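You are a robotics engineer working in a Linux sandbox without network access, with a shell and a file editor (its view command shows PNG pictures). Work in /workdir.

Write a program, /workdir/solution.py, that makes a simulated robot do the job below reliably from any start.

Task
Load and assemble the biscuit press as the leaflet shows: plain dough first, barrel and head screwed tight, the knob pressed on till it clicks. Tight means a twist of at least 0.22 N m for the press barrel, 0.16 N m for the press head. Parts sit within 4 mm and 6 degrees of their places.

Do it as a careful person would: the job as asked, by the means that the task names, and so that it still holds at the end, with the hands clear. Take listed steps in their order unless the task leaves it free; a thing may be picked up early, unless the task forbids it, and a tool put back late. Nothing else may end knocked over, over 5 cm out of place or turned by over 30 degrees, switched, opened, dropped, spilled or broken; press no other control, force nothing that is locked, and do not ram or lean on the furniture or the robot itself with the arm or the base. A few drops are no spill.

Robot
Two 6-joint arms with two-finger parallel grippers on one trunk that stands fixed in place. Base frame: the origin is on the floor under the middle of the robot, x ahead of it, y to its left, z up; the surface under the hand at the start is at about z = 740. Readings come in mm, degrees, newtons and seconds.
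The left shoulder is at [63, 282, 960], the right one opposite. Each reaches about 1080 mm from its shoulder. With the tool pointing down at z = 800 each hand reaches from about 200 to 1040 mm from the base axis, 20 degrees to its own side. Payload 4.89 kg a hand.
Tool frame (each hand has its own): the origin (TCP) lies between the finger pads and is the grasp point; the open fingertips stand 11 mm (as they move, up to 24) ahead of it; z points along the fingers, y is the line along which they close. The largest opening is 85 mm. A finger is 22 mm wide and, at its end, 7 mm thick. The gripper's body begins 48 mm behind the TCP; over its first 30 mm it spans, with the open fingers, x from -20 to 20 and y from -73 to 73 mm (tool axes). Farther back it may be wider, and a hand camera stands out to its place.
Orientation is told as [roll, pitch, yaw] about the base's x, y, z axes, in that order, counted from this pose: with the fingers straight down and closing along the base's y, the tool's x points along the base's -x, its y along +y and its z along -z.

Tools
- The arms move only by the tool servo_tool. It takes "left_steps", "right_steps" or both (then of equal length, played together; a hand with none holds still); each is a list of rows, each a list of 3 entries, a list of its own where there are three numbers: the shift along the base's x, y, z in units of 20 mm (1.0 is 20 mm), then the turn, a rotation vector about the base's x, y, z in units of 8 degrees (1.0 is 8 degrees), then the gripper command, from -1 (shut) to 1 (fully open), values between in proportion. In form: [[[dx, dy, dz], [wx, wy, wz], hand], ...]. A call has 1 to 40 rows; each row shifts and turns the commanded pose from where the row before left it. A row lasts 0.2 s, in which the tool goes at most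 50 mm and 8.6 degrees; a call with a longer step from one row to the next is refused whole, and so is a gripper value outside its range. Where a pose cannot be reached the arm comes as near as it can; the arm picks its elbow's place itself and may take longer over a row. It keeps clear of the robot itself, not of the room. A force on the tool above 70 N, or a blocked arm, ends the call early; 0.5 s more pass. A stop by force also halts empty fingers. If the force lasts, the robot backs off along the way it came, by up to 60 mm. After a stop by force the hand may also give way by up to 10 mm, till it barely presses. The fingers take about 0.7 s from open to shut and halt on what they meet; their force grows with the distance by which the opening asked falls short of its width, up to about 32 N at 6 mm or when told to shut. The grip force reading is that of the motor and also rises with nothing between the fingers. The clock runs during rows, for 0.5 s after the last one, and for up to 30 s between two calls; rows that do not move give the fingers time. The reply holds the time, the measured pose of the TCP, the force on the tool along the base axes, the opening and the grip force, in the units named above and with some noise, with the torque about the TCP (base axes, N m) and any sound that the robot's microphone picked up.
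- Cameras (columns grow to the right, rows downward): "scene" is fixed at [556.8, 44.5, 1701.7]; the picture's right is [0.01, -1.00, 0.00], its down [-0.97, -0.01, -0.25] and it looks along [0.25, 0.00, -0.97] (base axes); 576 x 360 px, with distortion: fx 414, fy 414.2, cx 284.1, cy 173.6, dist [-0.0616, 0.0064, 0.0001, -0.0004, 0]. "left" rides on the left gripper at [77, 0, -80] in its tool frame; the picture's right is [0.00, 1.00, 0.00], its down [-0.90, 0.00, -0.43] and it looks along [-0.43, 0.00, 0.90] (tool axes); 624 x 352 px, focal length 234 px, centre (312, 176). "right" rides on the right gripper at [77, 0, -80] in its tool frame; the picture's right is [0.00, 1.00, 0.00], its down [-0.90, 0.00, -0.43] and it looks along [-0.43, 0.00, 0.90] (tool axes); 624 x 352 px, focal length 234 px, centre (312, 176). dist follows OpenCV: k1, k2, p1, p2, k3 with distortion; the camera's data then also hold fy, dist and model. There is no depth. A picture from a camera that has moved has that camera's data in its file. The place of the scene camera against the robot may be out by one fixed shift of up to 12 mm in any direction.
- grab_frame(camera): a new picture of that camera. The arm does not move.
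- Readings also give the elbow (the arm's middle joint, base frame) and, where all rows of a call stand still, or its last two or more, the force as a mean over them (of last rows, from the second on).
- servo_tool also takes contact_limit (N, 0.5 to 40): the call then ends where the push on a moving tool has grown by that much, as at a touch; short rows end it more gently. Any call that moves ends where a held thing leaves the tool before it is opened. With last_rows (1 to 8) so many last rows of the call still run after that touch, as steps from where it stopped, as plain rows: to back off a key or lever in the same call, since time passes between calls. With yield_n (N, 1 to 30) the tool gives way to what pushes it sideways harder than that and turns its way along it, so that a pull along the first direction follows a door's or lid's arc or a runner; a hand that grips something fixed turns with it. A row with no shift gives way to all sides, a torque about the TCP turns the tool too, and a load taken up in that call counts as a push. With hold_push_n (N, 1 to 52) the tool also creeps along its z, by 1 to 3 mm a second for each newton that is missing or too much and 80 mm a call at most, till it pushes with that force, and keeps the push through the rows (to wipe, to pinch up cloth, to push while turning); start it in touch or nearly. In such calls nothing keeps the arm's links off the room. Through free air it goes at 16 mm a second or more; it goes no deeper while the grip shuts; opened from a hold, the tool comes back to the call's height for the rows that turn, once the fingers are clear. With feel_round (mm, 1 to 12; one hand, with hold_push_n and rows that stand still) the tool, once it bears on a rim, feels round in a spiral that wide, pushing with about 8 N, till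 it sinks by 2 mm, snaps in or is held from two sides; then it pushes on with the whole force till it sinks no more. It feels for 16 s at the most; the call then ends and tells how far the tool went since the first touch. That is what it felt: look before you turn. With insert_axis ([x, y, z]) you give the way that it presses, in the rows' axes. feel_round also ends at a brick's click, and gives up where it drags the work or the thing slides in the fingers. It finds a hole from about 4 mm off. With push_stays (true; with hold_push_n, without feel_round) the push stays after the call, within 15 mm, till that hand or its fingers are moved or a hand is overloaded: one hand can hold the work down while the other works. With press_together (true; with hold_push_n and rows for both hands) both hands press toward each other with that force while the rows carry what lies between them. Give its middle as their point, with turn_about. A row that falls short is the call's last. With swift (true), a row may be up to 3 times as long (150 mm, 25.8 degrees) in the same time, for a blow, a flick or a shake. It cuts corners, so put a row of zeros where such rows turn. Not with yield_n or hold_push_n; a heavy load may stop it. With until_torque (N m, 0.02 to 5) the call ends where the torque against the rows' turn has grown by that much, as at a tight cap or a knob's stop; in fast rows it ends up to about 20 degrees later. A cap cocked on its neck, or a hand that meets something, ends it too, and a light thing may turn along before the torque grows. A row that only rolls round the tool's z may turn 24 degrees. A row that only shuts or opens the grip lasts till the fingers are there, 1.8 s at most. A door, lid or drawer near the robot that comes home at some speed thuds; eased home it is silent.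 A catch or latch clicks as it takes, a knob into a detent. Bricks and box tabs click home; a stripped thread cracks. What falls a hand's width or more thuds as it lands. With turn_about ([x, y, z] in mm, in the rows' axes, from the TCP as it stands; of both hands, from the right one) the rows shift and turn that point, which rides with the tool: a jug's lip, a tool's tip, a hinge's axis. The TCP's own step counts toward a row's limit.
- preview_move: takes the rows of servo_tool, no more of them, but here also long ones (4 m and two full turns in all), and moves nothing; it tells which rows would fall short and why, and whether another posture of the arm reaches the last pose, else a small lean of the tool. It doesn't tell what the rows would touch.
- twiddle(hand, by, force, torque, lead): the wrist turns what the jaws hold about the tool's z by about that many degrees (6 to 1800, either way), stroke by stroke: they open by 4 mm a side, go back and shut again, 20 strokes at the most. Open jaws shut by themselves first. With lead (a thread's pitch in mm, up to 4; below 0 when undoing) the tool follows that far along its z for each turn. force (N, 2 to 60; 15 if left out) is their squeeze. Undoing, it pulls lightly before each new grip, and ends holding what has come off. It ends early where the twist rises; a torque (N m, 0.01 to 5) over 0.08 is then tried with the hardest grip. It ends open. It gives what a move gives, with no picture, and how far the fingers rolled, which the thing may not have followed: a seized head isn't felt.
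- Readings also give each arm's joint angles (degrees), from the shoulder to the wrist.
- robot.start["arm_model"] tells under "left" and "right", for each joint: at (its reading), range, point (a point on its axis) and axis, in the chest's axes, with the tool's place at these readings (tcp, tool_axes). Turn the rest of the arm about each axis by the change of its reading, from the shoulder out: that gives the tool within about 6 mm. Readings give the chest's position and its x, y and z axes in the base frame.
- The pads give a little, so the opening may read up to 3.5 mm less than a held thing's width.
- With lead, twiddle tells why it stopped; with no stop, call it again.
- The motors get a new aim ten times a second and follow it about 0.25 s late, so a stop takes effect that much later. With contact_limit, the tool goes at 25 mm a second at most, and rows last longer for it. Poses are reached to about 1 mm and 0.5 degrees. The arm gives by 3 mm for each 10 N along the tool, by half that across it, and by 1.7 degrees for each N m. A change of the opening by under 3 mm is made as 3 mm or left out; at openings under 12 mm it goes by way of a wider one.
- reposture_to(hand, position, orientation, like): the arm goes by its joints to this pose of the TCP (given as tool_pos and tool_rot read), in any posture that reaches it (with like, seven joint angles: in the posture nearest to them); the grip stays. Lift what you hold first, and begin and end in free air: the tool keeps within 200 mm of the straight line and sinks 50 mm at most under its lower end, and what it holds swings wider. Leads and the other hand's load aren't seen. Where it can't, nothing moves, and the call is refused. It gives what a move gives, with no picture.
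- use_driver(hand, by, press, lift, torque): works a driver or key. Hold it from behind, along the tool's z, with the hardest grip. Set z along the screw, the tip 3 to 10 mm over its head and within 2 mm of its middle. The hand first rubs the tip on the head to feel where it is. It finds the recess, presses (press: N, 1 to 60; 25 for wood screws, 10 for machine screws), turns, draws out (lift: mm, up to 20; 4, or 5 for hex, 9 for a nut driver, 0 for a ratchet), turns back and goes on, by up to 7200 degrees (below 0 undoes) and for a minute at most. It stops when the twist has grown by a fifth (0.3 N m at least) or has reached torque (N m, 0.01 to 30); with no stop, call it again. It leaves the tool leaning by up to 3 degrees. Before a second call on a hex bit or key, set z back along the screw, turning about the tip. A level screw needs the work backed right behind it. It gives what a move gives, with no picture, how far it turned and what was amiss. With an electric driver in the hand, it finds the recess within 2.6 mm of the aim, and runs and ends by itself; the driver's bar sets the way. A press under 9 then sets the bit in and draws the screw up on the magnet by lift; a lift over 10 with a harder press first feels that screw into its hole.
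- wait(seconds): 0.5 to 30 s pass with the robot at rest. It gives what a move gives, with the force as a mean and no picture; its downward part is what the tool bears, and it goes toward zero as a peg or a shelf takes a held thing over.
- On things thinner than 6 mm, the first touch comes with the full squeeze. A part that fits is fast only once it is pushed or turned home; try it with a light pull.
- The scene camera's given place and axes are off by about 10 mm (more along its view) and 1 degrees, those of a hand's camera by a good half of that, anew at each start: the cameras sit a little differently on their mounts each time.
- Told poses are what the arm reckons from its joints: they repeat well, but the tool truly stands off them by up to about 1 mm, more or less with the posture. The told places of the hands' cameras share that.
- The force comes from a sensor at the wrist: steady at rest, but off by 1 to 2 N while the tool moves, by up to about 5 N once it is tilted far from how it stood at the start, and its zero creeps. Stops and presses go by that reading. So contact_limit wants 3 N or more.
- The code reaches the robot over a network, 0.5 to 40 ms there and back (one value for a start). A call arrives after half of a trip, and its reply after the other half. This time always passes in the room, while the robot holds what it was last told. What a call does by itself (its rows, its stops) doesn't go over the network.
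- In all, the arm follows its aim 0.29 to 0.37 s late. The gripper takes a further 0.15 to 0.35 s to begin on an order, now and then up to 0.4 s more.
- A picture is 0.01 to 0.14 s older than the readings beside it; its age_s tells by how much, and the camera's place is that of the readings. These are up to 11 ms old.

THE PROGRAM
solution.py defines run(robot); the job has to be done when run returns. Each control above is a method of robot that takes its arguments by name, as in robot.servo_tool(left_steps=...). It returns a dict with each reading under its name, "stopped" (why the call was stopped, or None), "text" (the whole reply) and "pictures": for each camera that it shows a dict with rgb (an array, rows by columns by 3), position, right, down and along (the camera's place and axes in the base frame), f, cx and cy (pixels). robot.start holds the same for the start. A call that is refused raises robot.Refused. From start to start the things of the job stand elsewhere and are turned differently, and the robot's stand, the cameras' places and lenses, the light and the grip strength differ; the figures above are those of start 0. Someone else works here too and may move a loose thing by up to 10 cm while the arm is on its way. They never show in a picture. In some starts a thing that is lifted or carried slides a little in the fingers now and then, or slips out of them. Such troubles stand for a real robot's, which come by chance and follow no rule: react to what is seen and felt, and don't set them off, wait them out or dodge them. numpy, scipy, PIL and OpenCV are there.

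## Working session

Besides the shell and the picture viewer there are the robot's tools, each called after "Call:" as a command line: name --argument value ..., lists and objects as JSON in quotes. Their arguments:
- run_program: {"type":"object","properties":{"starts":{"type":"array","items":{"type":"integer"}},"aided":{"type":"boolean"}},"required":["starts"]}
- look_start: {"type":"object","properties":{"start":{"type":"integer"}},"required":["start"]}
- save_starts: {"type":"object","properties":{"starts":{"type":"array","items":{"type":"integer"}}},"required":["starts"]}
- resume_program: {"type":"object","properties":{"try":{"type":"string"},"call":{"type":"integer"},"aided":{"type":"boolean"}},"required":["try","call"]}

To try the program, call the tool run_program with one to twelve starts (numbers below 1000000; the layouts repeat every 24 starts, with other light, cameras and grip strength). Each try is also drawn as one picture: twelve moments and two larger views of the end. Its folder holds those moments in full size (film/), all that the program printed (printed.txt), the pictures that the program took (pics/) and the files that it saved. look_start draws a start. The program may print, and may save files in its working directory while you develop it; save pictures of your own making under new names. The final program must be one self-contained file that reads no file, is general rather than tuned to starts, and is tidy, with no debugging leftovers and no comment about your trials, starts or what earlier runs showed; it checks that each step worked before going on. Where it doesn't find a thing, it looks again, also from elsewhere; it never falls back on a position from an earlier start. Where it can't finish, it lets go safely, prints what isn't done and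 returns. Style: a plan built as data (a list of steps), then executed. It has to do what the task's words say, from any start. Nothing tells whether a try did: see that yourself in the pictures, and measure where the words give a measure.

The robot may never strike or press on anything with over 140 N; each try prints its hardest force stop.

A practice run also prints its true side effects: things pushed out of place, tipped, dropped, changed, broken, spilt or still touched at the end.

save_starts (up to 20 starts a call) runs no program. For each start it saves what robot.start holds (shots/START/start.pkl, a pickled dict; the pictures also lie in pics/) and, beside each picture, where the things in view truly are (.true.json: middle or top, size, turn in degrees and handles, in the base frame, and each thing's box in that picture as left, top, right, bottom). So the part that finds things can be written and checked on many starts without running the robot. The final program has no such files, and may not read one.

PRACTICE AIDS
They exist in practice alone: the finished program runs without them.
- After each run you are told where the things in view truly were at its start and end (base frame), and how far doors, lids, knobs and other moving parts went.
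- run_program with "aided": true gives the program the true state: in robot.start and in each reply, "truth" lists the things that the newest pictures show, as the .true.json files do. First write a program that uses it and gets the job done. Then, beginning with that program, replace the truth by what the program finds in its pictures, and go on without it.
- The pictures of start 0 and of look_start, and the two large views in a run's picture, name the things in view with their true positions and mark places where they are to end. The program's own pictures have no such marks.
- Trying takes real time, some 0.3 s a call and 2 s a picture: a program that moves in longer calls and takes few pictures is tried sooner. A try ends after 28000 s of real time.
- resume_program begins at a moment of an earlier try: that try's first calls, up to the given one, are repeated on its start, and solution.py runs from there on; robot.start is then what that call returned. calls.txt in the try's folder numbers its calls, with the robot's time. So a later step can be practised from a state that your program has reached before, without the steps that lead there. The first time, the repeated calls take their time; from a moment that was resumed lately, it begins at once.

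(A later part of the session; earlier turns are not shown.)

Call:
run_program --starts '[240,241,242,243,244,245,246,247,248,249,250,251]' --aided true

```text
start 240: the program ran to its end; ended at 2335 s after 1468 calls; force stops 0; side effects: none; picture: runs/089_start240/film.png
truly, at the start (base frame, mm): biscuit press foot middle [757.0, 9.0, 765.0], turned 174.0 degrees; star disc middle [859.0, 270.0, 793.0], turned -92.0 degrees; plain dough log middle [930.0, 84.0, 769.0], turned -39.0 degrees; cocoa dough log middle [675.0, -147.0, 769.0], turned -2.0 degrees; press piston middle [922.0, -167.0, 765.0], turned -106.0 degrees; press rod middle [857.0, 200.0, 813.0], turned -92.0 degrees; press barrel middle [761.0, 143.0, 776.0], turned 52.0 degrees; press head middle [892.0, -44.0, 765.0], turned -43.0 degrees; press knob middle [846.0, -150.0, 764.0], turned -56.0 degrees; beech holder middle [858.0, 240.0, 772.0], turned -92.0 degrees; green prep board middle [813.0, 82.0, 746.0], turned -92.0 degrees
truly, at the end (base frame, mm): biscuit press foot middle [758.0, 7.0, 765.0], turned 177.0 degrees; press rod middle [775.0, 161.0, 757.0], turned -144.0 degrees; press barrel middle [758.0, 7.0, 820.0], turned -123.0 degrees; press head middle [758.0, 7.0, 874.0], turned 157.0 degrees; press knob middle [846.0, -150.0, 764.0], turned -56.0 degrees; door lever middle [489.0, 722.0, 1021.0], turned to -0.0 degrees (shut 0.0, open 40.0)
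truly, parts that move: door lever turns from 0 (shut) to 40 (open) degrees: -0 at the start, -0 to -0 on the way, -0 at the end; door turns from 0 (shut) to 100 (open) degrees: 0 at the start, 0 to 0 on the way, 0 at the end
done: stand the foot within reach
lay the disc in the foot: the disc is not between the fingers
done: lay the disc in the foot
done: screw the barrel on
barrel tightened with 0.34 N m
done: tighten the barrel
done: load the plain dough
done: load the cocoa dough
put the piston in: the piston is not between the fingers
done: put the piston in
done: screw the head on
head tightened with 0.28 N m
done: tighten the head
put the rod in: the rod is not between the fingers
put the rod in: the rod is not in the press
put the rod in: the rod is not in the press
put the rod in: the press is no longer where it was seen
put the rod in: the rod is not in the press
put the rod in: the press is no longer where it was seen
put the rod in: the rod is not in the press
put the rod in: the press is no longer where it was seen
while drawing back: the right hand cannot reach [ 819.  -27. 1042.]
NOT DONE: put the rod in
NOT DONE: press the knob on

start 241: the program ran to its end; ended at 3556 s after 2368 calls; force stops 0; side effects: none; picture: runs/089_start241/film.png
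truly, at the start (base frame, mm): biscuit press foot middle [890.0, -54.0, 765.0], turned 135.0 degrees; star disc middle [898.0, 172.0, 793.0], turned -91.0 degrees; plain dough log middle [963.0, 157.0, 769.0], turned 99.0 degrees; cocoa dough log middle [764.0, -30.0, 769.0], turned -63.0 degrees; press piston middle [781.0, -251.0, 765.0], turned -105.0 degrees; press rod middle [897.0, 102.0, 813.0], turned -91.0 degrees; press barrel middle [817.0, 53.0, 802.0], turned -91.0 degrees; press head middle [930.0, -314.0, 765.0], turned -80.0 degrees; press knob middle [844.0, -277.0, 764.0], turned -75.0 degrees; beech holder middle [898.0, 142.0, 772.0], turned -91.0 degrees
truly, at the end (base frame, mm): biscuit press foot middle [755.0, -31.0, 765.0], turned 123.0 degrees; press rod middle [755.0, -31.0, 907.0], turned -105.0 degrees; press barrel middle [755.0, -31.0, 820.0], turned 32.0 degrees; press head middle [755.0, -31.0, 874.0], turned -46.0 degrees; press knob middle [755.0, -31.0, 963.0], turned 163.0 degrees; door middle [250.0, 622.0, 999.0], turned to 0.0 degrees (shut 0.0, open 100.0)
truly, parts that move: door turns from 0 (shut) to 100 (open) degrees: 0 at the start, 0 to 0 on the way, 0 at the end
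stand the foot within reach: the cocoa is not between the fingers
stand the foot within reach: the foot is not between the fingers
done: stand the foot within reach
lay the disc in the foot: the disc is not between the fingers
done: lay the disc in the foot
done: screw the barrel on
barrel tightened with 0.39 N m
done: tighten the barrel
load the plain dough: the plain is not between the fingers
load the plain dough: the plain is not in the press
load the plain dough: the fingers do not slide over the dough
load the plain dough: the fingers do not slide over the dough
done: load the plain dough
done: load the cocoa dough
put the piston in: the piston is not between the fingers
done: put the piston in
screw the head on: the head is not between the fingers
screw the head on: the head is not between the fingers
screw the head on: the head is not between the fingers
done: screw the head on
head tightened with 0.28 N m
done: tighten the head
put the rod in: the rod is not between the fingers
done: put the rod in
done: press the knob on

start 242: the program ran to its end; ended at 1966 s after 1296 calls; force stops 0; side effects: none; picture: runs/089_start242/film.png
truly, at the start (base frame, mm): biscuit press foot middle [779.0, -33.0, 765.0], turned -21.0 degrees; star disc middle [854.0, 237.0, 793.0], turned -93.0 degrees; plain dough log middle [669.0, -38.0, 769.0], turned 25.0 degrees; cocoa dough log middle [673.0, -204.0, 769.0], turned -22.0 degrees; press piston middle [772.0, -137.0, 765.0], turned -19.0 degrees; press rod middle [851.0, 167.0, 813.0], turned -93.0 degrees; press barrel middle [768.0, 121.0, 802.0], turned -93.0 degrees; press head middle [907.0, 3.0, 765.0], turned -141.0 degrees; press knob middle [811.0, -246.0, 764.0], turned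 17.0 degrees; beech holder middle [853.0, 207.0, 772.0], turned -93.0 degrees; green prep board middle [805.0, 49.0, 746.0], turned -93.0 degrees
truly, at the end (base frame, mm): biscuit press foot middle [779.0, -1.0, 765.0], turned -25.0 degrees; press rod middle [779.0, 0.0, 907.0], turned -102.0 degrees; press barrel middle [779.0, -1.0, 820.0], turned 42.0 degrees; press head middle [779.0, -1.0, 874.0], turned 53.0 degrees; press knob middle [779.0, 0.0, 963.0], turned 102.0 degrees
done: stand the foot within reach
lay the disc in the foot: the disc is not between the fingers
done: lay the disc in the foot
screw the barrel on: the barrel is not between the fingers
done: screw the barrel on
barrel tightened with 0.41 N m
done: tighten the barrel
done: load the plain dough
done: load the cocoa dough
put the piston in: the piston is not between the fingers
done: put the piston in
screw the head on: the head is not between the fingers
done: screw the head on
head tightened with 0.27 N m
done: tighten the head
put the rod in: the rod is not between the fingers
put the rod in: the rod is not between the fingers
done: put the rod in
press the knob on: the knob is not between the fingers
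done: press the knob on

start 243: the program ran to its end; ended at 1406 s after 925 calls; force stops 0; side effects: none; picture: runs/089_start243/film.png
truly, at the start (base frame, mm): biscuit press foot middle [844.0, -47.0, 765.0], turned -91.0 degrees; star disc middle [887.0, 182.0, 793.0], turned -91.0 degrees; plain dough log middle [965.0, -69.0, 769.0], turned -92.0 degrees; cocoa dough log middle [726.0, 6.0, 769.0], turned -122.0 degrees; press piston middle [753.0, -92.0, 765.0], turned 93.0 degrees; press rod middle [886.0, 112.0, 813.0], turned -91.0 degrees; press barrel middle [805.0, 63.0, 802.0], turned -91.0 degrees; press head middle [974.0, 7.0, 765.0], turned -55.0 degrees; press knob middle [910.0, -285.0, 764.0], turned -25.0 degrees
truly, at the end (base frame, mm): biscuit press foot middle [746.0, 51.0, 765.0], turned -91.0 degrees; star disc middle [837.0, 113.0, 753.0], turned -95.0 degrees; plain dough log middle [965.0, -69.0, 769.0], turned -92.0 degrees; cocoa dough log middle [725.0, -46.0, 769.0], turned -116.0 degrees; press piston middle [753.0, -92.0, 765.0], turned 93.0 degrees; press rod middle [886.0, 112.0, 813.0], turned -91.0 degrees; press barrel middle [759.0, 194.0, 802.0], turned -91.0 degrees; press head middle [974.0, 7.0, 765.0], turned -55.0 degrees; press knob middle [910.0, -285.0, 764.0], turned -25.0 degrees; door middle [250.0, 622.0, 999.0], turned to 0.0 degrees (shut 0.0, open 100.0)
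truly, parts that move: door lever turns from 0 (shut) to 40 (open) degrees: -0 at the start, -0 to -0 on the way, -0 at the end; door turns from 0 (shut) to 100 (open) degrees: 0 at the start, 0 to 0 on the way, 0 at the end
stand the foot within reach: the cocoa is not between the fingers
done: stand the foot within reach
lay the disc in the foot: the disc is not between the fingers
lay the disc in the foot: the disc is not between the fingers
lay the disc in the foot: the disc is not between the fingers
lay the disc in the foot: the fingers met something at the disc
lay the disc in the foot: the fingers met something at the disc
lay the disc in the foot: the fingers met something at the disc
lay the disc in the foot: the fingers met something at the disc
lay the disc in the foot: the fingers met something at the disc
NOT DONE: lay the disc in the foot
NOT DONE: screw the barrel on
NOT DONE: tighten the barrel
NOT DONE: load the plain dough
NOT DONE: load the cocoa dough
NOT DONE: put the piston in
NOT DONE: screw the head on
NOT DONE: tighten the head
NOT DONE: put the rod in
NOT DONE: press the knob on

start 244: the program ran to its end; ended at 3037 s after 1948 calls; force stops 0; side effects: press head on the floor; press head was dropped, not set down; press plain was dropped, not set down; picture: runs/089_start244/film.png
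truly, at the start (base frame, mm): biscuit press foot middle [858.0, 40.0, 765.0], turned 114.0 degrees; star disc middle [837.0, 240.0, 793.0], turned -90.0 degrees; plain dough log middle [700.0, 133.0, 769.0], turned -90.0 degrees; cocoa dough log middle [687.0, -245.0, 769.0], turned 135.0 degrees; press piston middle [918.0, -127.0, 765.0], turned 54.0 degrees; press rod middle [837.0, 170.0, 813.0], turned -90.0 degrees; press barrel middle [751.0, 58.0, 776.0], turned -27.0 degrees; press head middle [702.0, -74.0, 765.0], turned 85.0 degrees; press knob middle [763.0, -269.0, 758.0], turned 176.0 degrees; beech holder middle [837.0, 210.0, 772.0], turned -90.0 degrees
truly, at the end (base frame, mm): biscuit press foot middle [758.0, 35.0, 765.0], turned 98.0 degrees; press piston middle [759.0, 35.0, 853.0], turned 58.0 degrees; press rod middle [837.0, 170.0, 813.0], turned -90.0 degrees; press barrel middle [758.0, 35.0, 820.0], turned -113.0 degrees; press head middle [855.0, 328.0, 9.0], turned 102.0 degrees; press knob middle [763.0, -269.0, 758.0], turned 176.0 degrees
truly, parts that move: door turns from 0 (shut) to 100 (open) degrees: 0 at the start, 0 to 0 on the way, 0 at the end
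done: stand the foot within reach
lay the disc in the foot: the disc is not between the fingers
done: lay the disc in the foot
screw the barrel on: the barrel takes no thread
done: screw the barrel on
barrel tightened with 0.37 N m
done: tighten the barrel
load the plain dough: the plain is not between the fingers
load the plain dough: the plain is not in the press
done: load the plain dough
load the cocoa dough: the cocoa is not between the fingers
load the cocoa dough: the cocoa is not in the press
done: load the cocoa dough
put the piston in: the piston is not between the fingers
done: put the piston in
screw the head on: the head is not between the fingers
screw the head on: the head is not in sight
screw the head on: the head is not in sight
screw the head on: the head is not in sight
screw the head on: the head is not in sight
screw the head on: the head is not in sight
screw the head on: the head is not in sight
screw the head on: the head is not in sight
NOT DONE: screw the head on
NOT DONE: tighten the head
NOT DONE: put the rod in
NOT DONE: press the knob on

start 245: the program ran to its end; ended at 2246 s after 1387 calls; force stops 0; side effects: none; picture: runs/089_start245/film.png
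truly, at the start (base frame, mm): biscuit press foot middle [804.0, -121.0, 765.0], turned 120.0 degrees; star disc middle [865.0, 157.0, 793.0], turned -92.0 degrees; plain dough log middle [741.0, 183.0, 769.0], turned 105.0 degrees; cocoa dough log middle [927.0, -281.0, 769.0], turned 159.0 degrees; press piston middle [926.0, -174.0, 765.0], turned 51.0 degrees; press rod middle [862.0, 87.0, 813.0], turned -92.0 degrees; press barrel middle [774.0, 17.0, 776.0], turned -2.0 degrees; press head middle [695.0, -212.0, 765.0], turned 178.0 degrees; press knob middle [857.0, -264.0, 764.0], turned 146.0 degrees; beech holder middle [864.0, 127.0, 772.0], turned -92.0 degrees; green prep board middle [818.0, -31.0, 746.0], turned -92.0 degrees
truly, at the end (base frame, mm): biscuit press foot middle [719.0, -92.0, 765.0], turned 91.0 degrees; press piston middle [718.0, -92.0, 853.0], turned 39.0 degrees; press rod middle [726.0, 173.0, 757.0], turned -120.0 degrees; press barrel middle [719.0, -92.0, 820.0], turned 152.0 degrees; press head middle [719.0, -92.0, 874.0], turned -2.0 degrees; press knob middle [857.0, -264.0, 764.0], turned 146.0 degrees
truly, parts that move: door turns from 0 (shut) to 100 (open) degrees: 0 at the start, 0 to 0 on the way, 0 at the end; door lever turns from 0 (shut) to 40 (open) degrees: -0 at the start, -0 to -0 on the way, -0 at the end
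done: stand the foot within reach
lay the disc in the foot: the disc is not between the fingers
done: lay the disc in the foot
screw the barrel on: the barrel takes no thread
done: screw the barrel on
barrel tightened with 0.36 N m
done: tighten the barrel
done: load the plain dough
done: load the cocoa dough
done: put the piston in
done: screw the head on
head tightened with 0.30 N m
done: tighten the head
put the rod in: the rod is not between the fingers
put the rod in: the press is no longer where it was seen
put the rod in: the press is no longer where it was seen
put the rod in: the press is no longer where it was seen
put the rod in: the press is no longer where it was seen
put the rod in: the press is no longer where it was seen
put the rod in: the press is no longer where it was seen
put the rod in: the press is no longer where it was seen
NOT DONE: put the rod in
NOT DONE: press the knob on

start 246: the program ran to its end; ended at 2773 s after 1731 calls; force stops 0; side effects: none; picture: runs/089_start246/film.png
truly, at the start (base frame, mm): biscuit press foot middle [873.0, 53.0, 765.0], turned -109.0 degrees; star disc middle [845.0, 235.0, 793.0], turned -90.0 degrees; plain dough log middle [849.0, 334.0, 769.0], turned -84.0 degrees; cocoa dough log middle [686.0, -16.0, 769.0], turned -53.0 degrees; press piston middle [722.0, -105.0, 765.0], turned 106.0 degrees; press rod middle [845.0, 165.0, 813.0], turned -90.0 degrees; press barrel middle [777.0, -5.0, 777.0], turned 17.0 degrees; press head middle [673.0, 152.0, 765.0], turned 124.0 degrees; press knob middle [868.0, -241.0, 764.0], turned 149.0 degrees; beech holder middle [845.0, 205.0, 772.0], turned -90.0 degrees; door lever middle [489.0, 672.0, 1021.0], turned to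 -0.0 degrees (shut 0.0, open 40.0); green prep board middle [805.0, 45.0, 746.0], turned -90.0 degrees
truly, at the end (base frame, mm): biscuit press foot middle [781.0, 2.0, 765.0], turned -115.0 degrees; press rod middle [781.0, 1.0, 907.0], turned -90.0 degrees; press barrel middle [781.0, 2.0, 820.0], turned -65.0 degrees; press head middle [781.0, 2.0, 874.0], turned -84.0 degrees; press knob middle [781.0, 1.0, 963.0], turned 166.0 degrees; door lever middle [489.0, 672.0, 1021.0], turned to -0.0 degrees (shut 0.0, open 40.0)
truly, parts that move: door lever turns from 0 (shut) to 40 (open) degrees: -0 at the start, -0 to -0 on the way, -0 at the end; door turns from 0 (shut) to 100 (open) degrees: 0 at the start, 0 to 0 on the way, 0 at the end
done: stand the foot within reach
lay the disc in the foot: the disc is not between the fingers
done: lay the disc in the foot
screw the barrel on: the barrel takes no thread
done: screw the barrel on
barrel tightened with 0.37 N m
done: tighten the barrel
load the plain dough: the plain is not between the fingers
load the plain dough: the plain is not in the press
load the plain dough: the plain does not stay upright
load the plain dough: the plain does not stay upright
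done: load the plain dough
done: load the cocoa dough
done: put the piston in
done: screw the head on
head tightened with 0.30 N m
done: tighten the head
done: put the rod in
press the knob on: the knob is not between the fingers
done: press the knob on

start 247: the program ran to its end; ended at 2577 s after 1575 calls; force stops 0; side effects: none; picture: runs/089_start247/film.png
truly, at the start (base frame, mm): biscuit press foot middle [868.0, 98.0, 765.0], turned 103.0 degrees; star disc middle [848.0, 348.0, 793.0], turned -89.0 degrees; plain dough log middle [751.0, 384.0, 769.0], turned 31.0 degrees; cocoa dough log middle [690.0, -31.0, 769.0], turned -4.0 degrees; press piston middle [676.0, 102.0, 765.0], turned -158.0 degrees; press rod middle [849.0, 278.0, 813.0], turned -89.0 degrees; press barrel middle [770.0, 227.0, 802.0], turned -89.0 degrees; press head middle [677.0, 191.0, 765.0], turned 58.0 degrees; press knob middle [850.0, -87.0, 764.0], turned -45.0 degrees; green prep board middle [811.0, 158.0, 746.0], turned -89.0 degrees; door lever middle [489.0, 772.0, 1021.0], turned to -0.0 degrees (shut 0.0, open 40.0); beech holder middle [849.0, 318.0, 772.0], turned -89.0 degrees
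truly, at the end (base frame, mm): biscuit press foot middle [776.0, -4.0, 765.0], turned 102.0 degrees; press piston middle [776.0, -3.0, 853.0], turned -155.0 degrees; press rod middle [776.0, -3.0, 907.0], turned -79.0 degrees; press barrel middle [776.0, -4.0, 820.0], turned 50.0 degrees; press head middle [776.0, -4.0, 874.0], turned -150.0 degrees; press knob middle [776.0, -3.0, 963.0], turned 71.0 degrees; door lever middle [489.0, 772.0, 1021.0], turned to -0.0 degrees (shut 0.0, open 40.0)
truly, parts that move: door lever turns from 0 (shut) to 40 (open) degrees: -0 at the start, -0 to -0 on the way, -0 at the end; door turns from 0 (shut) to 100 (open) degrees: 0 at the start, 0 to 0 on the way, 0 at the end
done: stand the foot within reach
lay the disc in the foot: the disc is not between the fingers
lay the disc in the foot: the disc is not between the fingers
done: lay the disc in the foot
screw the barrel on: the press is no longer where it was seen
done: screw the barrel on
barrel tightened with 0.36 N m
done: tighten the barrel
load the plain dough: the plain is not between the fingers
load the plain dough: the plain is not in the press
while drawing back: the left hand cannot reach [844.  -4. 951.]
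done: load the plain dough
done: load the cocoa dough
put the piston in: the piston is not between the fingers
done: put the piston in
done: screw the head on
head tightened with 0.30 N m
done: tighten the head
put the rod in: the rod is not between the fingers
put the rod in: the rod is no longer where it was seen
put the rod in: the rod is no longer where it was seen
done: put the rod in
done: press the knob on

start 248: the program ran to its end; ended at 2441 s after 1634 calls; force stops 0; side effects: none; picture: runs/089_start248/film.png
truly, at the start (base frame, mm): biscuit press foot middle [857.0, 36.0, 765.0], turned -93.0 degrees; star disc middle [908.0, 264.0, 793.0], turned -93.0 degrees; plain dough log middle [772.0, 338.0, 769.0], turned 166.0 degrees; cocoa dough log middle [816.0, -140.0, 769.0], turned -23.0 degrees; press piston middle [738.0, -198.0, 765.0], turned 46.0 degrees; press rod middle [905.0, 194.0, 813.0], turned -93.0 degrees; press barrel middle [820.0, 131.0, 776.0], turned 97.0 degrees; press head middle [763.0, 30.0, 765.0], turned -99.0 degrees; press knob middle [913.0, -174.0, 764.0], turned 29.0 degrees
truly, at the end (base frame, mm): biscuit press foot middle [774.0, 5.0, 765.0], turned -105.0 degrees; press rod middle [766.0, 202.0, 757.0], turned -133.0 degrees; press barrel middle [774.0, 5.0, 820.0], turned -80.0 degrees; press head middle [774.0, 5.0, 874.0], turned 55.0 degrees; press knob middle [913.0, -174.0, 764.0], turned 29.0 degrees; door lever middle [539.0, 672.0, 1021.0], turned to -0.0 degrees (shut 0.0, open 40.0); door middle [250.0, 672.0, 999.0], turned to 0.0 degrees (shut 0.0, open 100.0)
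truly, parts that move: door lever turns from 0 (shut) to 40 (open) degrees: -0 at the start, -0 to -0 on the way, -0 at the end; door turns from 0 (shut) to 100 (open) degrees: 0 at the start, 0 to 0 on the way, 0 at the end
done: stand the foot within reach
lay the disc in the foot: the disc is not between the fingers
lay the disc in the foot: the disc is not between the fingers
done: lay the disc in the foot
screw the barrel on: the barrel is not between the fingers
done: screw the barrel on
barrel tightened with 0.36 N m
done: tighten the barrel
load the plain dough: the plain is not between the fingers
load the plain dough: the plain is not in the press
done: load the plain dough
done: load the cocoa dough
put the piston in: the piston is not between the fingers
done: put the piston in
done: screw the head on
head tightened with 0.27 N m
done: tighten the head
put the rod in: the rod is not between the fingers
put the rod in: the press is no longer where it was seen
put the rod in: the press is no longer where it was seen
put the rod in: the press is no longer where it was seen
put the rod in: the press is no longer where it was seen
put the rod in: the press is no longer where it was seen
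put the rod in: the press is no longer where it was seen
put the rod in: the press is no longer where it was seen
NOT DONE: put the rod in
NOT DONE: press the knob on

start 249: the program ran to its end; ended at 1704 s after 1131 calls; force stops 0; side effects: none; picture: runs/089_start249/film.png
truly, at the start (base frame, mm): biscuit press foot middle [870.0, -45.0, 765.0], turned -69.0 degrees; star disc middle [834.0, 228.0, 793.0], turned -89.0 degrees; plain dough log middle [679.0, 136.0, 769.0], turned -9.0 degrees; cocoa dough log middle [695.0, 41.0, 769.0], turned -171.0 degrees; press piston middle [709.0, -95.0, 765.0], turned 4.0 degrees; press rod middle [835.0, 158.0, 813.0], turned -89.0 degrees; press barrel middle [756.0, 107.0, 802.0], turned -89.0 degrees; press head middle [935.0, 150.0, 765.0], turned -135.0 degrees; press knob middle [826.0, -318.0, 752.0], turned -152.0 degrees; beech holder middle [835.0, 198.0, 772.0], turned -89.0 degrees; green prep board middle [797.0, 38.0, 746.0], turned -89.0 degrees
truly, at the end (base frame, mm): biscuit press foot middle [773.0, -5.0, 765.0], turned -82.0 degrees; press rod middle [773.0, -4.0, 907.0], turned -89.0 degrees; press barrel middle [773.0, -5.0, 820.0], turned 37.0 degrees; press head middle [773.0, -5.0, 874.0], turned 19.0 degrees; press knob middle [773.0, -4.0, 963.0], turned -113.0 degrees
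done: stand the foot within reach
done: lay the disc in the foot
done: screw the barrel on
barrel tightened with 0.40 N m
done: tighten the barrel
load the plain dough: the plain is not between the fingers
load the plain dough: the plain is not in the press
done: load the plain dough
done: load the cocoa dough
done: put the piston in
screw the head on: the head is not between the fingers
done: screw the head on
head tightened with 0.28 N m
done: tighten the head
done: put the rod in
press the knob on: the knob is not between the fingers
done: press the knob on

start 250: the program ran to its end; ended at 1840 s after 1233 calls; force stops 0; side effects: none; picture: runs/089_start250/film.png
truly, at the start (base frame, mm): biscuit press foot middle [861.0, 6.0, 765.0], turned 106.0 degrees; star disc middle [847.0, 224.0, 793.0], turned -90.0 degrees; plain dough log middle [690.0, -93.0, 769.0], turned -15.0 degrees; cocoa dough log middle [710.0, 30.0, 769.0], turned 179.0 degrees; press piston middle [758.0, -150.0, 765.0], turned 167.0 degrees; press rod middle [846.0, 154.0, 813.0], turned -90.0 degrees; press barrel middle [766.0, 104.0, 802.0], turned -90.0 degrees; press head middle [935.0, -196.0, 765.0], turned -87.0 degrees; press knob middle [864.0, -202.0, 764.0], turned 1.0 degrees; beech holder middle [846.0, 194.0, 772.0], turned -90.0 degrees; green prep board middle [805.0, 34.0, 746.0], turned -90.0 degrees
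truly, at the end (base frame, mm): biscuit press foot middle [780.0, -18.0, 765.0], turned 97.0 degrees; press rod middle [781.0, -17.0, 907.0], turned -91.0 degrees; press barrel middle [780.0, -18.0, 820.0], turned 40.0 degrees; press head middle [780.0, -18.0, 874.0], turned -39.0 degrees; press knob middle [783.0, -17.0, 963.0], turned 118.0 degrees
truly, parts that move: door turns from 0 (shut) to 100 (open) degrees: 0 at the start, 0 to 0 on the way, 0 at the end
done: stand the foot within reach
lay the disc in the foot: the disc is not between the fingers
done: lay the disc in the foot
done: screw the barrel on
barrel tightened with 0.36 N m
done: tighten the barrel
load the plain dough: the plain is not between the fingers
load the plain dough: the plain is not in the press
done: load the plain dough
load the cocoa dough: the cocoa is not between the fingers
done: load the cocoa dough
done: put the piston in
screw the head on: the head is not between the fingers
done: screw the head on
head tightened with 0.29 N m
done: tighten the head
done: put the rod in
press the knob on: the knob is not between the fingers
done: press the knob on

start 251: the program ran to its end; ended at 3052 s after 1866 calls; force stops 0; side effects: none; picture: runs/089_start251/film.png
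truly, at the start (base frame, mm): biscuit press foot middle [805.0, 55.0, 765.0], turned -90.0 degrees; star disc middle [845.0, 285.0, 793.0], turned -90.0 degrees; plain dough log middle [723.0, 278.0, 769.0], turned -93.0 degrees; cocoa dough log middle [709.0, -67.0, 769.0], turned 107.0 degrees; press piston middle [926.0, 9.0, 765.0], turned -31.0 degrees; press rod middle [845.0, 215.0, 813.0], turned -90.0 degrees; press barrel middle [845.0, 145.0, 776.0], turned 82.0 degrees; press head middle [692.0, 38.0, 765.0], turned -46.0 degrees; press knob middle [869.0, -110.0, 764.0], turned 8.0 degrees; beech holder middle [845.0, 255.0, 772.0], turned -90.0 degrees; door lever middle [489.0, 722.0, 1021.0], turned to -0.0 degrees (shut 0.0, open 40.0)
truly, at the end (base frame, mm): biscuit press foot middle [778.0, -10.0, 765.0], turned -109.0 degrees; press piston middle [778.0, -10.0, 853.0], turned -30.0 degrees; press rod middle [778.0, -10.0, 907.0], turned -93.0 degrees; press barrel middle [778.0, -10.0, 820.0], turned -66.0 degrees; press head middle [778.0, -10.0, 874.0], turned 106.0 degrees; press knob middle [778.0, -10.0, 963.0], turned 125.0 degrees; door lever middle [489.0, 722.0, 1021.0], turned to -0.0 degrees (shut 0.0, open 40.0)
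truly, parts that move: door lever turns from 0 (shut) to 40 (open) degrees: -0 at the start, -0 to -0 on the way, -0 at the end; door turns from 0 (shut) to 100 (open) degrees: 0 at the start, 0 to 0 on the way, 0 at the end
done: stand the foot within reach
lay the disc in the foot: the disc is not between the fingers
lay the disc in the foot: the disc is not between the fingers
lay the disc in the foot: the disc does not lie flat
done: lay the disc in the foot
screw the barrel on: the barrel is not between the fingers
done: screw the barrel on
barrel tightened with 0.39 N m
done: tighten the barrel
load the plain dough: the plain is not between the fingers
load the plain dough: the plain is not in the press
done: load the plain dough
done: load the cocoa dough
done: put the piston in
done: screw the head on
head tightened with 0.23 N m
done: tighten the head
put the rod in: the rod is not between the fingers
put the rod in: the rod is no longer where it was seen
put the rod in: the rod is no longer where it was seen
put the rod in: the rod is no longer where it was seen
put the rod in: the rod is no longer where it was seen
put the rod in: the rod is no longer where it was seen
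put the rod in: the rod is no longer where it was seen
done: put the rod in
done: press the knob on
```

```bash
cd /workdir; cat /tmp/dry2.txt | grep -v "takes no thread$" | cut -c1-250; for s in 245 248; do echo == $s; grep -n -a "DROP rod" runs/089_start$s/log.txt; awk '/DROP rod/{p=1} p' runs/089_start$s/log.txt | grep -v "contact_limit" | head -22 | cut -c1-200; done
```

```text
121 FAIL picks 4 foot 756,-31 33s slack -1 hands (26, 'tighten the barrel') | no tip plain | shove plain | load the plain dough: there is no way to take the plain
126 FAIL picks 7 foot 706,101 789s slack -4 hands (26, 'tighten the barrel') | screw the barrel on: the barrel takes no thread | no tip plain | shove plain | load the plain dough: the plain does not stay upright
147 ok picks 10 foot 744,-57 122s slack 3 hands (14, 'tighten the head') | no tip cocoa | shove cocoa
153 ok picks 12 foot 697,92 57s slack -3 hands (14, 'tighten the head') | no tip plain | shove plain
197 ok picks 11 foot 717,-92 32s slack -2 hands (17, 'tighten the head') | no tip cocoa | shove cocoa
207 FAIL picks 7 foot 757,2 106s slack 2 hands (26, 'tighten the barrel') | screw the barrel on: the barrel takes no thread | no tip plain | shove plain | load the plain dough: the plain does not stay upright
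208 FAIL picks 5 foot 776,-5 33s slack -2 hands (26, 'tighten the barrel') | no tip cocoa | shove cocoa | load the cocoa dough: the right hand cannot reach [897. -58. 854.]
247 ok picks 10 foot 716,-76 18s slack -1 hands (17, 'tighten the head') | no tip cocoa | shove cocoa
252 FAIL picks 4 foot 753,29 20s slack -3 hands (26, 'tighten the barrel') | no tip plain | shove plain | load the plain dough: there is no way to take the plain
== 245
209:[944 t1407] ## DROP rod [712.18, -6.3, 972.55] 0
[944 t1407] ## DROP rod [712.18, -6.3, 972.55] 0
[945 t1408]     l 1 [0.0, 0.0, 0.0] {} [712.7, -6.2, 1027.6] F [0.8, 0.0, 0.2] T -0.01 w 20.0 0.1  ['heard: thud']
[948 t1412] !! TROUBLE <run_path>.Trouble: the rod is not between the fingers
[952 t1418] survey
[958 t1424]   truth moved press rod [863.0, 87.0, 849.0] [676.0, 40.0, 757.0] 90
[994 t1475] search rod [128] 10 MISSING 19.1s
[1004 t1521] search rod [138] 2 [676.0, 40.0, 757.0] err [-0.1, -0.1, 0.0] tilt 90.1/90 m=0.83 6.8s
[1006 t1535] pick rod left [656.13, 63.4, 778.0] yaw 130 slant 2 lean 88.0 open 26.0 cost 104.19
[1015 t1544]   load rod pic 141 seen-exp [1.57, 0.32, 13.59] [0.01, -4.8, -0.39] true-exp [-0.02, -0.5, 0.34] 90 col 0.93 sq 24.5
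[1015 t1544] picked w 9.6 in hand [86.31, -0.05, 41.32] [-0.99, 0.01, -0.11]
[1019 t1554]   load rod pic 142 seen-exp [-1.08, -0.23, -7.56] [0.05, 9.6, 0.1] true-exp [-1.6, -0.63, -13.78] 5 col 0.81 sq 24.8
[1019 t1554] !! TROUBLE <run_path>.Trouble: the press is no longer where it was seen
[1027 t1567]   load rod pic 143 seen-exp [0.67, -0.46, 3.27] [-0.01, -3.87, 0.2] true-exp [-0.64, 0.32, -6.08] 85 col 0.92 sq 24.8
[1034 t1585] set down rod [774.32, 144.54, 752.33] 90.18
[1035 t1587] survey
[1041 t1596]   truth moved press rod [726.0, 172.0, 984.0] [726.0, 173.0, 757.0] 90
[1077 t1647] search rod [144] 10 MISSING 20.4s
[1077 t1647] search rod [144] 10 MISSING 20.7s
[1097 t1700] search rod [144] 15 MISSING 19.2s
[1122 t1750] search rod [144] 21 MISSING 24.1s
[1126 t1779] !! TROUBLE <run_path>.Trouble: the press is no longer where it was seen
[1130 t1784] survey
== 248
217:[1213 t1791] ## DROP rod [811.34, 159.9, 971.39] 0
[1213 t1791] ## DROP rod [811.34, 159.9, 971.39] 0
[1214 t1792]     l 1 [0.0, 0.0, 0.0] {} [811.4, 159.6, 1026.5] F [-1.2, 0.7, -1.2] T 0.0 w 20.1 0.1  ['heard: thud']
[1217 t1796] !! TROUBLE <run_path>.Trouble: the rod is not between the fingers
[1221 t1801] survey
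[1227 t1807]   truth moved press rod [905.0, 194.0, 849.0] [766.0, 202.0, 757.0] 90
[1265 t1858] search rod [178] 10 MISSING 16.3s
[1265 t1858] search rod [178] 10 MISSING 16.3s
[1285 t1911] search rod [178] 15 MISSING 17.5s
[1310 t1961] search rod [178] 21 MISSING 24.0s
[1314 t1989] !! TROUBLE <run_path>.Trouble: the press is no longer where it was seen
[1318 t1994] survey
[1365 t2062] !! TROUBLE <run_path>.Trouble: the press is no longer where it was seen
[1369 t2066] survey
[1418 t2136] !! TROUBLE <run_path>.Trouble: the press is no longer where it was seen
[1422 t2140] survey
[1469 t2210] !! TROUBLE <run_path>.Trouble: the press is no longer where it was seen
[1473 t2214] survey
[1521 t2283] !! TROUBLE <run_path>.Trouble: the press is no longer where it was seen
[1525 t2288] survey
[1572 t2356] !! TROUBLE <run_path>.Trouble: the press is no longer where it was seen
[1576 t2361] survey
[1625 t2430] !! TROUBLE <run_path>.Trouble: the press is no longer where it was seen
```

```bash
cd /workdir/dev; cat pics.py t_off.py; python pics.py 089_start245 141 142 145 146
```

```text
"""pics.py RUN k[:name] ... -> v.png with the believed edges drawn (name: crop around that thing)"""
from lib import *
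import pickle
def load_run(run):
    return pickle.load(open(glob.glob(f'/workdir/runs/{run}*/pics.pkl')[0],'rb'))
def revive(e):
    h=types.SimpleNamespace(side=e['side'],pos=e['pos'],opening=e['opening'],lens_axes=e['lens_axes'],lens_fix=e['fix'])
    p=Picture(dict(rgb=cv2.imdecode(e['rgb'],1),f=e['f'],cx=e['cx'],cy=e['cy'],right=e['axes'][0],down=e['axes'][1],along=e['axes'][2]),h)
    sc=Scene(Thing('board',*e['board'])); sc.white=e['white']; sc.things={k:Thing(k,*v) for k,v in e['things'].items()}
    held=e['hold'] and Thing(*e['hold']).carried(p.tool_pos,p.tool_rot)
    return p,sc,held
if __name__=='__main__':
    ims=[]; args=sys.argv[1:]
    for a in args:
        if '_' in a: P=load_run(a); continue
        k,*n=a.split(':'); p,sc,held=revive(P[int(k)]); T=sc.others()+([held] if held else [])
        if n:
            t=[t for t in T if t.name==n[0]][0]; im=crop(p,draw(p,T,T,2),t,int(n[1]) if len(n)>1 else 78,2); im=cv2.resize(im,(312,312))
        else: im=cv2.resize(draw(p,T,T,2),(624,352),interpolation=cv2.INTER_AREA)
        im=np.ascontiguousarray(im); cv2.putText(im,k,(4,14),0,0.5,(255,255,0)); ims.append(im)
    sheet(ims,4 if n else 2)
"""re-runs searches of a run offline: t_off.py RUN name k0 n"""
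from pics import *
def again(run,name,k0,n):
    P=pickle.load(open(glob.glob(f'/workdir/runs/{run}*/pics.pkl')[0],'rb')); last=P[min(k0+n,len(P)-1)]
    pics=[revive(dict(e,fix=[x for x in P[:k0+n+12] if x['side']==e['side']][-1]['fix'],white={}))[0] for e in P[k0:k0+n]]; sc=revive(last)[1]; sc.things.pop(name,None)
    t0=time.time(); sc.search(name,pics,0); t=sc.things.get(name); o=P[k0+n-1]['truth'].get(NAMES[name])
    print(run,name,k0,n,t and (t.middle.round().tolist(),round(t.tilt),round(azimuth(t.axis)),round(sc.match(t,pics),2)),'true',o and (o['centre'],o['tilt']),f'{time.time()-t0:.1f}s')
if __name__=='__main__':
    a=sys.argv[1:]
    for i in range(0,len(a),4): again(a[i],a[i+1],int(a[i+2]),int(a[i+3]))
```

View /workdir/v.png

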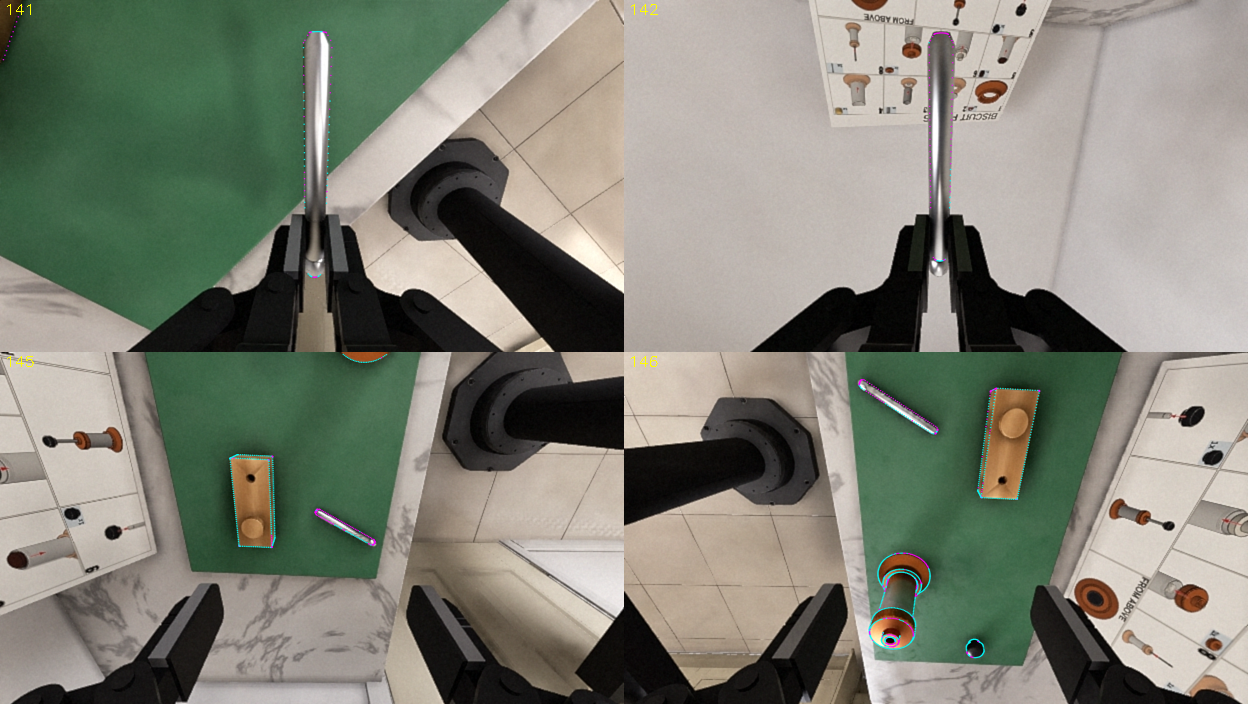

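```bash
cd /workdir; for s in 240 241 242 247 251; do echo == $s; awk '/DROP rod/{p=1} /== end put the rod/{p=0} p' runs/089_start$s/log.txt | grep -v "contact_limit\|survey\|thud" | head -24 | cut -c1-170; done
```

```text
== 240
[851 t1190] ## DROP rod [810.55, 110.6, 972.5] 0
[855 t1195] !! TROUBLE <run_path>.Trouble: the rod is not between the fingers
[865 t1207]   truth moved press rod [856.0, 200.0, 848.0] [775.0, 161.0, 757.0] 90
[901 t1256] search rod [114] 10 MISSING 11.2s
[901 t1256] search rod [114] 10 MISSING 12.2s
[923 t1314] search rod [114] 15 MISSING 16.4s
[950 t1361] search rod [114] 21 MISSING 19.7s
[954 t1385]   press pic 135 r [756.11, 8.11] shift [-2.4, 1.21] err [-1.9, 1.1, 0.5] tilt 0.0/0
[959 t1393] touch rod -6.35
[959 t1393] !! TROUBLE <run_path>.Trouble: the rod is not in the press
[1005 t1452] search rod [136] 10 MISSING 19.2s
[1005 t1452] search rod [136] 10 MISSING 19.3s
[1024 t1501] search rod [136] 15 MISSING 16.2s
[1049 t1548] search rod [136] 21 MISSING 20.7s
[1053 t1573]   press pic 157 r [755.77, 7.55] shift [-2.77, 0.5] err [-2.2, 0.5, 0.5] tilt 0.0/0
[1058 t1581] touch rod -7.35
[1058 t1581] !! TROUBLE <run_path>.Trouble: the rod is not in the press
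[1104 t1640] search rod [158] 10 MISSING 14.1s
[1104 t1640] search rod [158] 10 MISSING 13.7s
[1123 t1690] search rod [158] 15 MISSING 15.7s
[1149 t1738] search rod [158] 21 MISSING 19.8s
[1153 t1762] !! TROUBLE <run_path>.Trouble: the press is no longer where it was seen
[1204 t1850]   press pic 190 l [757.8, 6.3] shift [-0.77, -0.69] err [-0.2, -0.7, 0.5] tilt 0.0/0
[1209 t1858] touch rod -7.15
== 241
[2157 t3192] ## DROP rod [758.96, -30.51, 971.79] 0
[2161 t3197] !! TROUBLE <run_path>.Trouble: the rod is not between the fingers
[2171 t3208]   truth moved press rod [759.0, -31.0, 972.0] [759.0, -29.0, 907.0] 4
[2207 t3259] search rod [259] 10 MISSING 18.8s
[2207 t3259] search rod [259] 10 MISSING 17.4s
[2225 t3312] search rod [259] 14 MISSING 23.3s
[2234 t3350]   truth moved cocoa dough log [759.0, -30.0, 823.0] [755.0, -31.0, 823.0] 0
[2234 t3350]   truth moved press rod [759.0, -29.0, 907.0] [755.0, -31.0, 907.0] 0
[2250 t3368] search rod [259] 20 MISSING 20.1s
[2254 t3393]   press pic 279 r [754.9, -30.52] shift [-3.65, -0.06] err [-0.1, 0.5, 0.5] tilt 0.0/0
[2262 t3405] touch rod -4.15
== 242
[980 t1463] ## DROP rod [850.27, 167.07, 864.4] 1
[984 t1468] !! TROUBLE <run_path>.Trouble: the rod is not between the fingers
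[994 t1479]   truth moved press rod [851.0, 167.0, 850.0] [851.0, 167.0, 813.0] 0
[1040 t1571] search rod [152] 2 [851.0, 167.0, 813.0] err [-0.5, 0.3, -0.0] tilt 0.3/0 m=0.73 0.8s
[1042 t1576] pick rod left [850.64, 167.07, 867.49] yaw 0 slant 0 lean 0.0 open 26.0 cost 1.48
[1050 t1585]     l 4 [0.0, 0.0, 36.01] {} [850.5, 166.9, 903.7] F [0.3, 0.1, -0.2] T 0.01 w 0.0 34.8 in row 4 (left hand): the held thing left the tool; the commanded p [
[1050 t1585] !! TROUBLE <run_path>.Trouble: the rod is not between the fingers
[1107 t1689] search rod [165] 2 [851.0, 167.0, 813.0] err [-0.2, 0.3, -0.0] tilt 0.4/0 m=0.75 0.9s
[1109 t1694] pick rod left [850.81, 166.9, 867.49] yaw 0 slant 0 lean 0.0 open 26.0 cost 1.6
[1126 t1710]   load rod pic 168 seen-exp [0.0, 0.0, 0.0] [0.0, -0.0, 0.0] true-exp [-0.29, 0.64, -0.29] 1 col 0.49 sq 42.7
[1126 t1710] picked w 9.9 in hand [0.54, 0.0, 109.51] [-0.0, -0.0, -1.0]
[1130 t1715]   load rod pic 169 seen-exp [0.0, 0.0, 0.0] [0.0, -0.0, 0.0] true-exp [-0.02, 0.46, -0.01] 1 col 0.68 sq 42.5
[1130 t1715]   press pic 169 l [778.67, -1.13] shift [-0.48, -0.1] err [-0.3, -0.1, 0.5] tilt 0.0/0
[1151 t1744] touch rod -0.64
== 247
[1179 t1897] ## DROP rod [807.26, 118.09, 972.2] 0
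[1183 t1902] !! TROUBLE <run_path>.Trouble: the rod is not between the fingers
[1193 t1914]   truth moved press rod [849.0, 278.0, 849.0] [807.0, 119.0, 807.0] 0
[1239 t1998] search rod [190] 2 [826.0, 119.0, 807.0] err [18.8, 0.0, -0.0] tilt 0.0/0 m=0.32 5.5s
[1241 t2008] pick rod left [825.81, 119.03, 861.5] yaw 0 slant 0 lean 0.0 open 26.0 cost 1.55
[1243 t2008] !! TROUBLE <run_path>.Trouble: the rod is no longer where it was seen
[1298 t2103] search rod [203] 2 MISSING 4.6s
[1338 t2167] search knob [205] 10 [850.0, -86.0, 768.0] err [-0.8, 0.4, 4.4] tilt 57.7/0 m=0.64 3.3s
[1348 t2201] search rod [215] 2 [825.0, 119.0, 807.0] err [18.4, 0.1, -0.0] tilt 0.0/0 m=0.32 5.1s
[1350 t2211] pick rod left [825.38, 119.11, 861.5] yaw 0 slant 0 lean 0.0 open 26.0 cost 1.54
[1352 t2212] !! TROUBLE <run_path>.Trouble: the rod is no longer where it was seen
[1408 t2309] search rod [228] 2 MISSING 4.9s
[1457 t2407] search rod [240] 2 [807.0, 118.0, 807.0] err [-0.2, -0.9, -0.0] tilt 0.0/0 m=0.77 1.7s
[1459 t2413] pick rod left [806.81, 118.14, 861.5] yaw 0 slant 0 lean 0.0 open 26.0 cost 1.19
[1470 t2425]   load rod pic 243 seen-exp [0.0, 0.0, 0.0] [0.0, -0.0, -0.0] true-exp [1.08, 0.26, 0.6] 0 col 0.4 sq 31.9
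[1470 t2425] picked w 9.6 in hand [-0.0, -0.0, 109.9] [-0.0, 0.0, -1.0]
[1475 t2431]   load rod pic 244 seen-exp [0.0, 0.0, 0.0] [0.0, -0.0, -0.0] true-exp [0.48, 0.17, -0.3] 0 col 0.67 sq 31.4
[1475 t2431]   press pic 244 l [775.58, -4.3] shift [0.61, -0.09] err [0.6, -0.3, 0.5] tilt 0.0/0
[1499 t2464] touch rod -2.04
== 251
[1324 t2014] ## DROP rod [835.56, 185.09, 971.7] 0
[1328 t2019] !! TROUBLE <run_path>.Trouble: the rod is not between the fingers
[1338 t2032]   truth moved press rod [845.0, 215.0, 849.0] [836.0, 186.0, 807.0] 3
[1375 t2087] search rod [175] 10 MISSING 22.9s
[1384 t2131] search rod [185] 2 [834.0, 186.0, 806.0] err [-1.6, 0.3, -0.6] tilt 12.4/3 m=0.43 7.7s
[1386 t2145] pick rod left [844.24, 186.16, 859.87] yaw -1 slant 4 lean 8.0 open 26.0 cost 9.3
[1388 t2146] !! TROUBLE <run_path>.Trouble: the rod is no longer where it was seen
[1435 t2211] search rod [188] 10 MISSING 21.7s
[1445 t2258] search rod [198] 2 [836.0, 189.0, 807.0] err [-0.2, 2.7, -0.0] tilt 0.0/3 m=0.58 6.7s
[1447 t2271] pick rod left [835.76, 188.71, 861.5] yaw 0 slant 0 lean 0.0 open 26.0 cost 1.24
[1449 t2272] !! TROUBLE <run_path>.Trouble: the rod is no longer where it was seen
[1496 t2338] search rod [201] 10 MISSING 18.5s
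[1505 t2382] search rod [211] 2 [836.0, 197.0, 813.0] err [-0.3, 11.1, 6.0] tilt 2.2/3 m=0.49 6.1s
[1507 t2394] pick rod left [836.08, 199.1, 867.41] yaw 0 slant 2 lean 0.0 open 26.0 cost 3.59
[1509 t2395] !! TROUBLE <run_path>.Trouble: the rod is no longer where it was seen
[1555 t2460] search rod [214] 10 MISSING 21.3s
[1564 t2505] search rod [224] 2 [835.0, 189.0, 807.0] err [-0.6, 3.1, -0.0] tilt 0.0/3 m=0.59 6.1s
[1566 t2518] pick rod left [835.36, 189.1, 861.5] yaw 0 slant 0 lean 0.0 open 26.0 cost 1.23
[1568 t2518] !! TROUBLE <run_path>.Trouble: the rod is no longer where it was seen
[1614 t2582] search rod [227] 10 MISSING 16.6s
[1623 t2627] search rod [237] 2 [836.0, 197.0, 813.0] err [-0.1, 10.8, 5.9] tilt 2.3/3 m=0.44 7.3s
[1625 t2641] pick rod left [835.98, 199.02, 867.4] yaw 0 slant 2 lean 0.0 open 26.0 cost 3.69
[1627 t2642] !! TROUBLE <run_path>.Trouble: the rod is no longer where it was seen
[1675 t2708] search rod [240] 10 MISSING 16.1s
```

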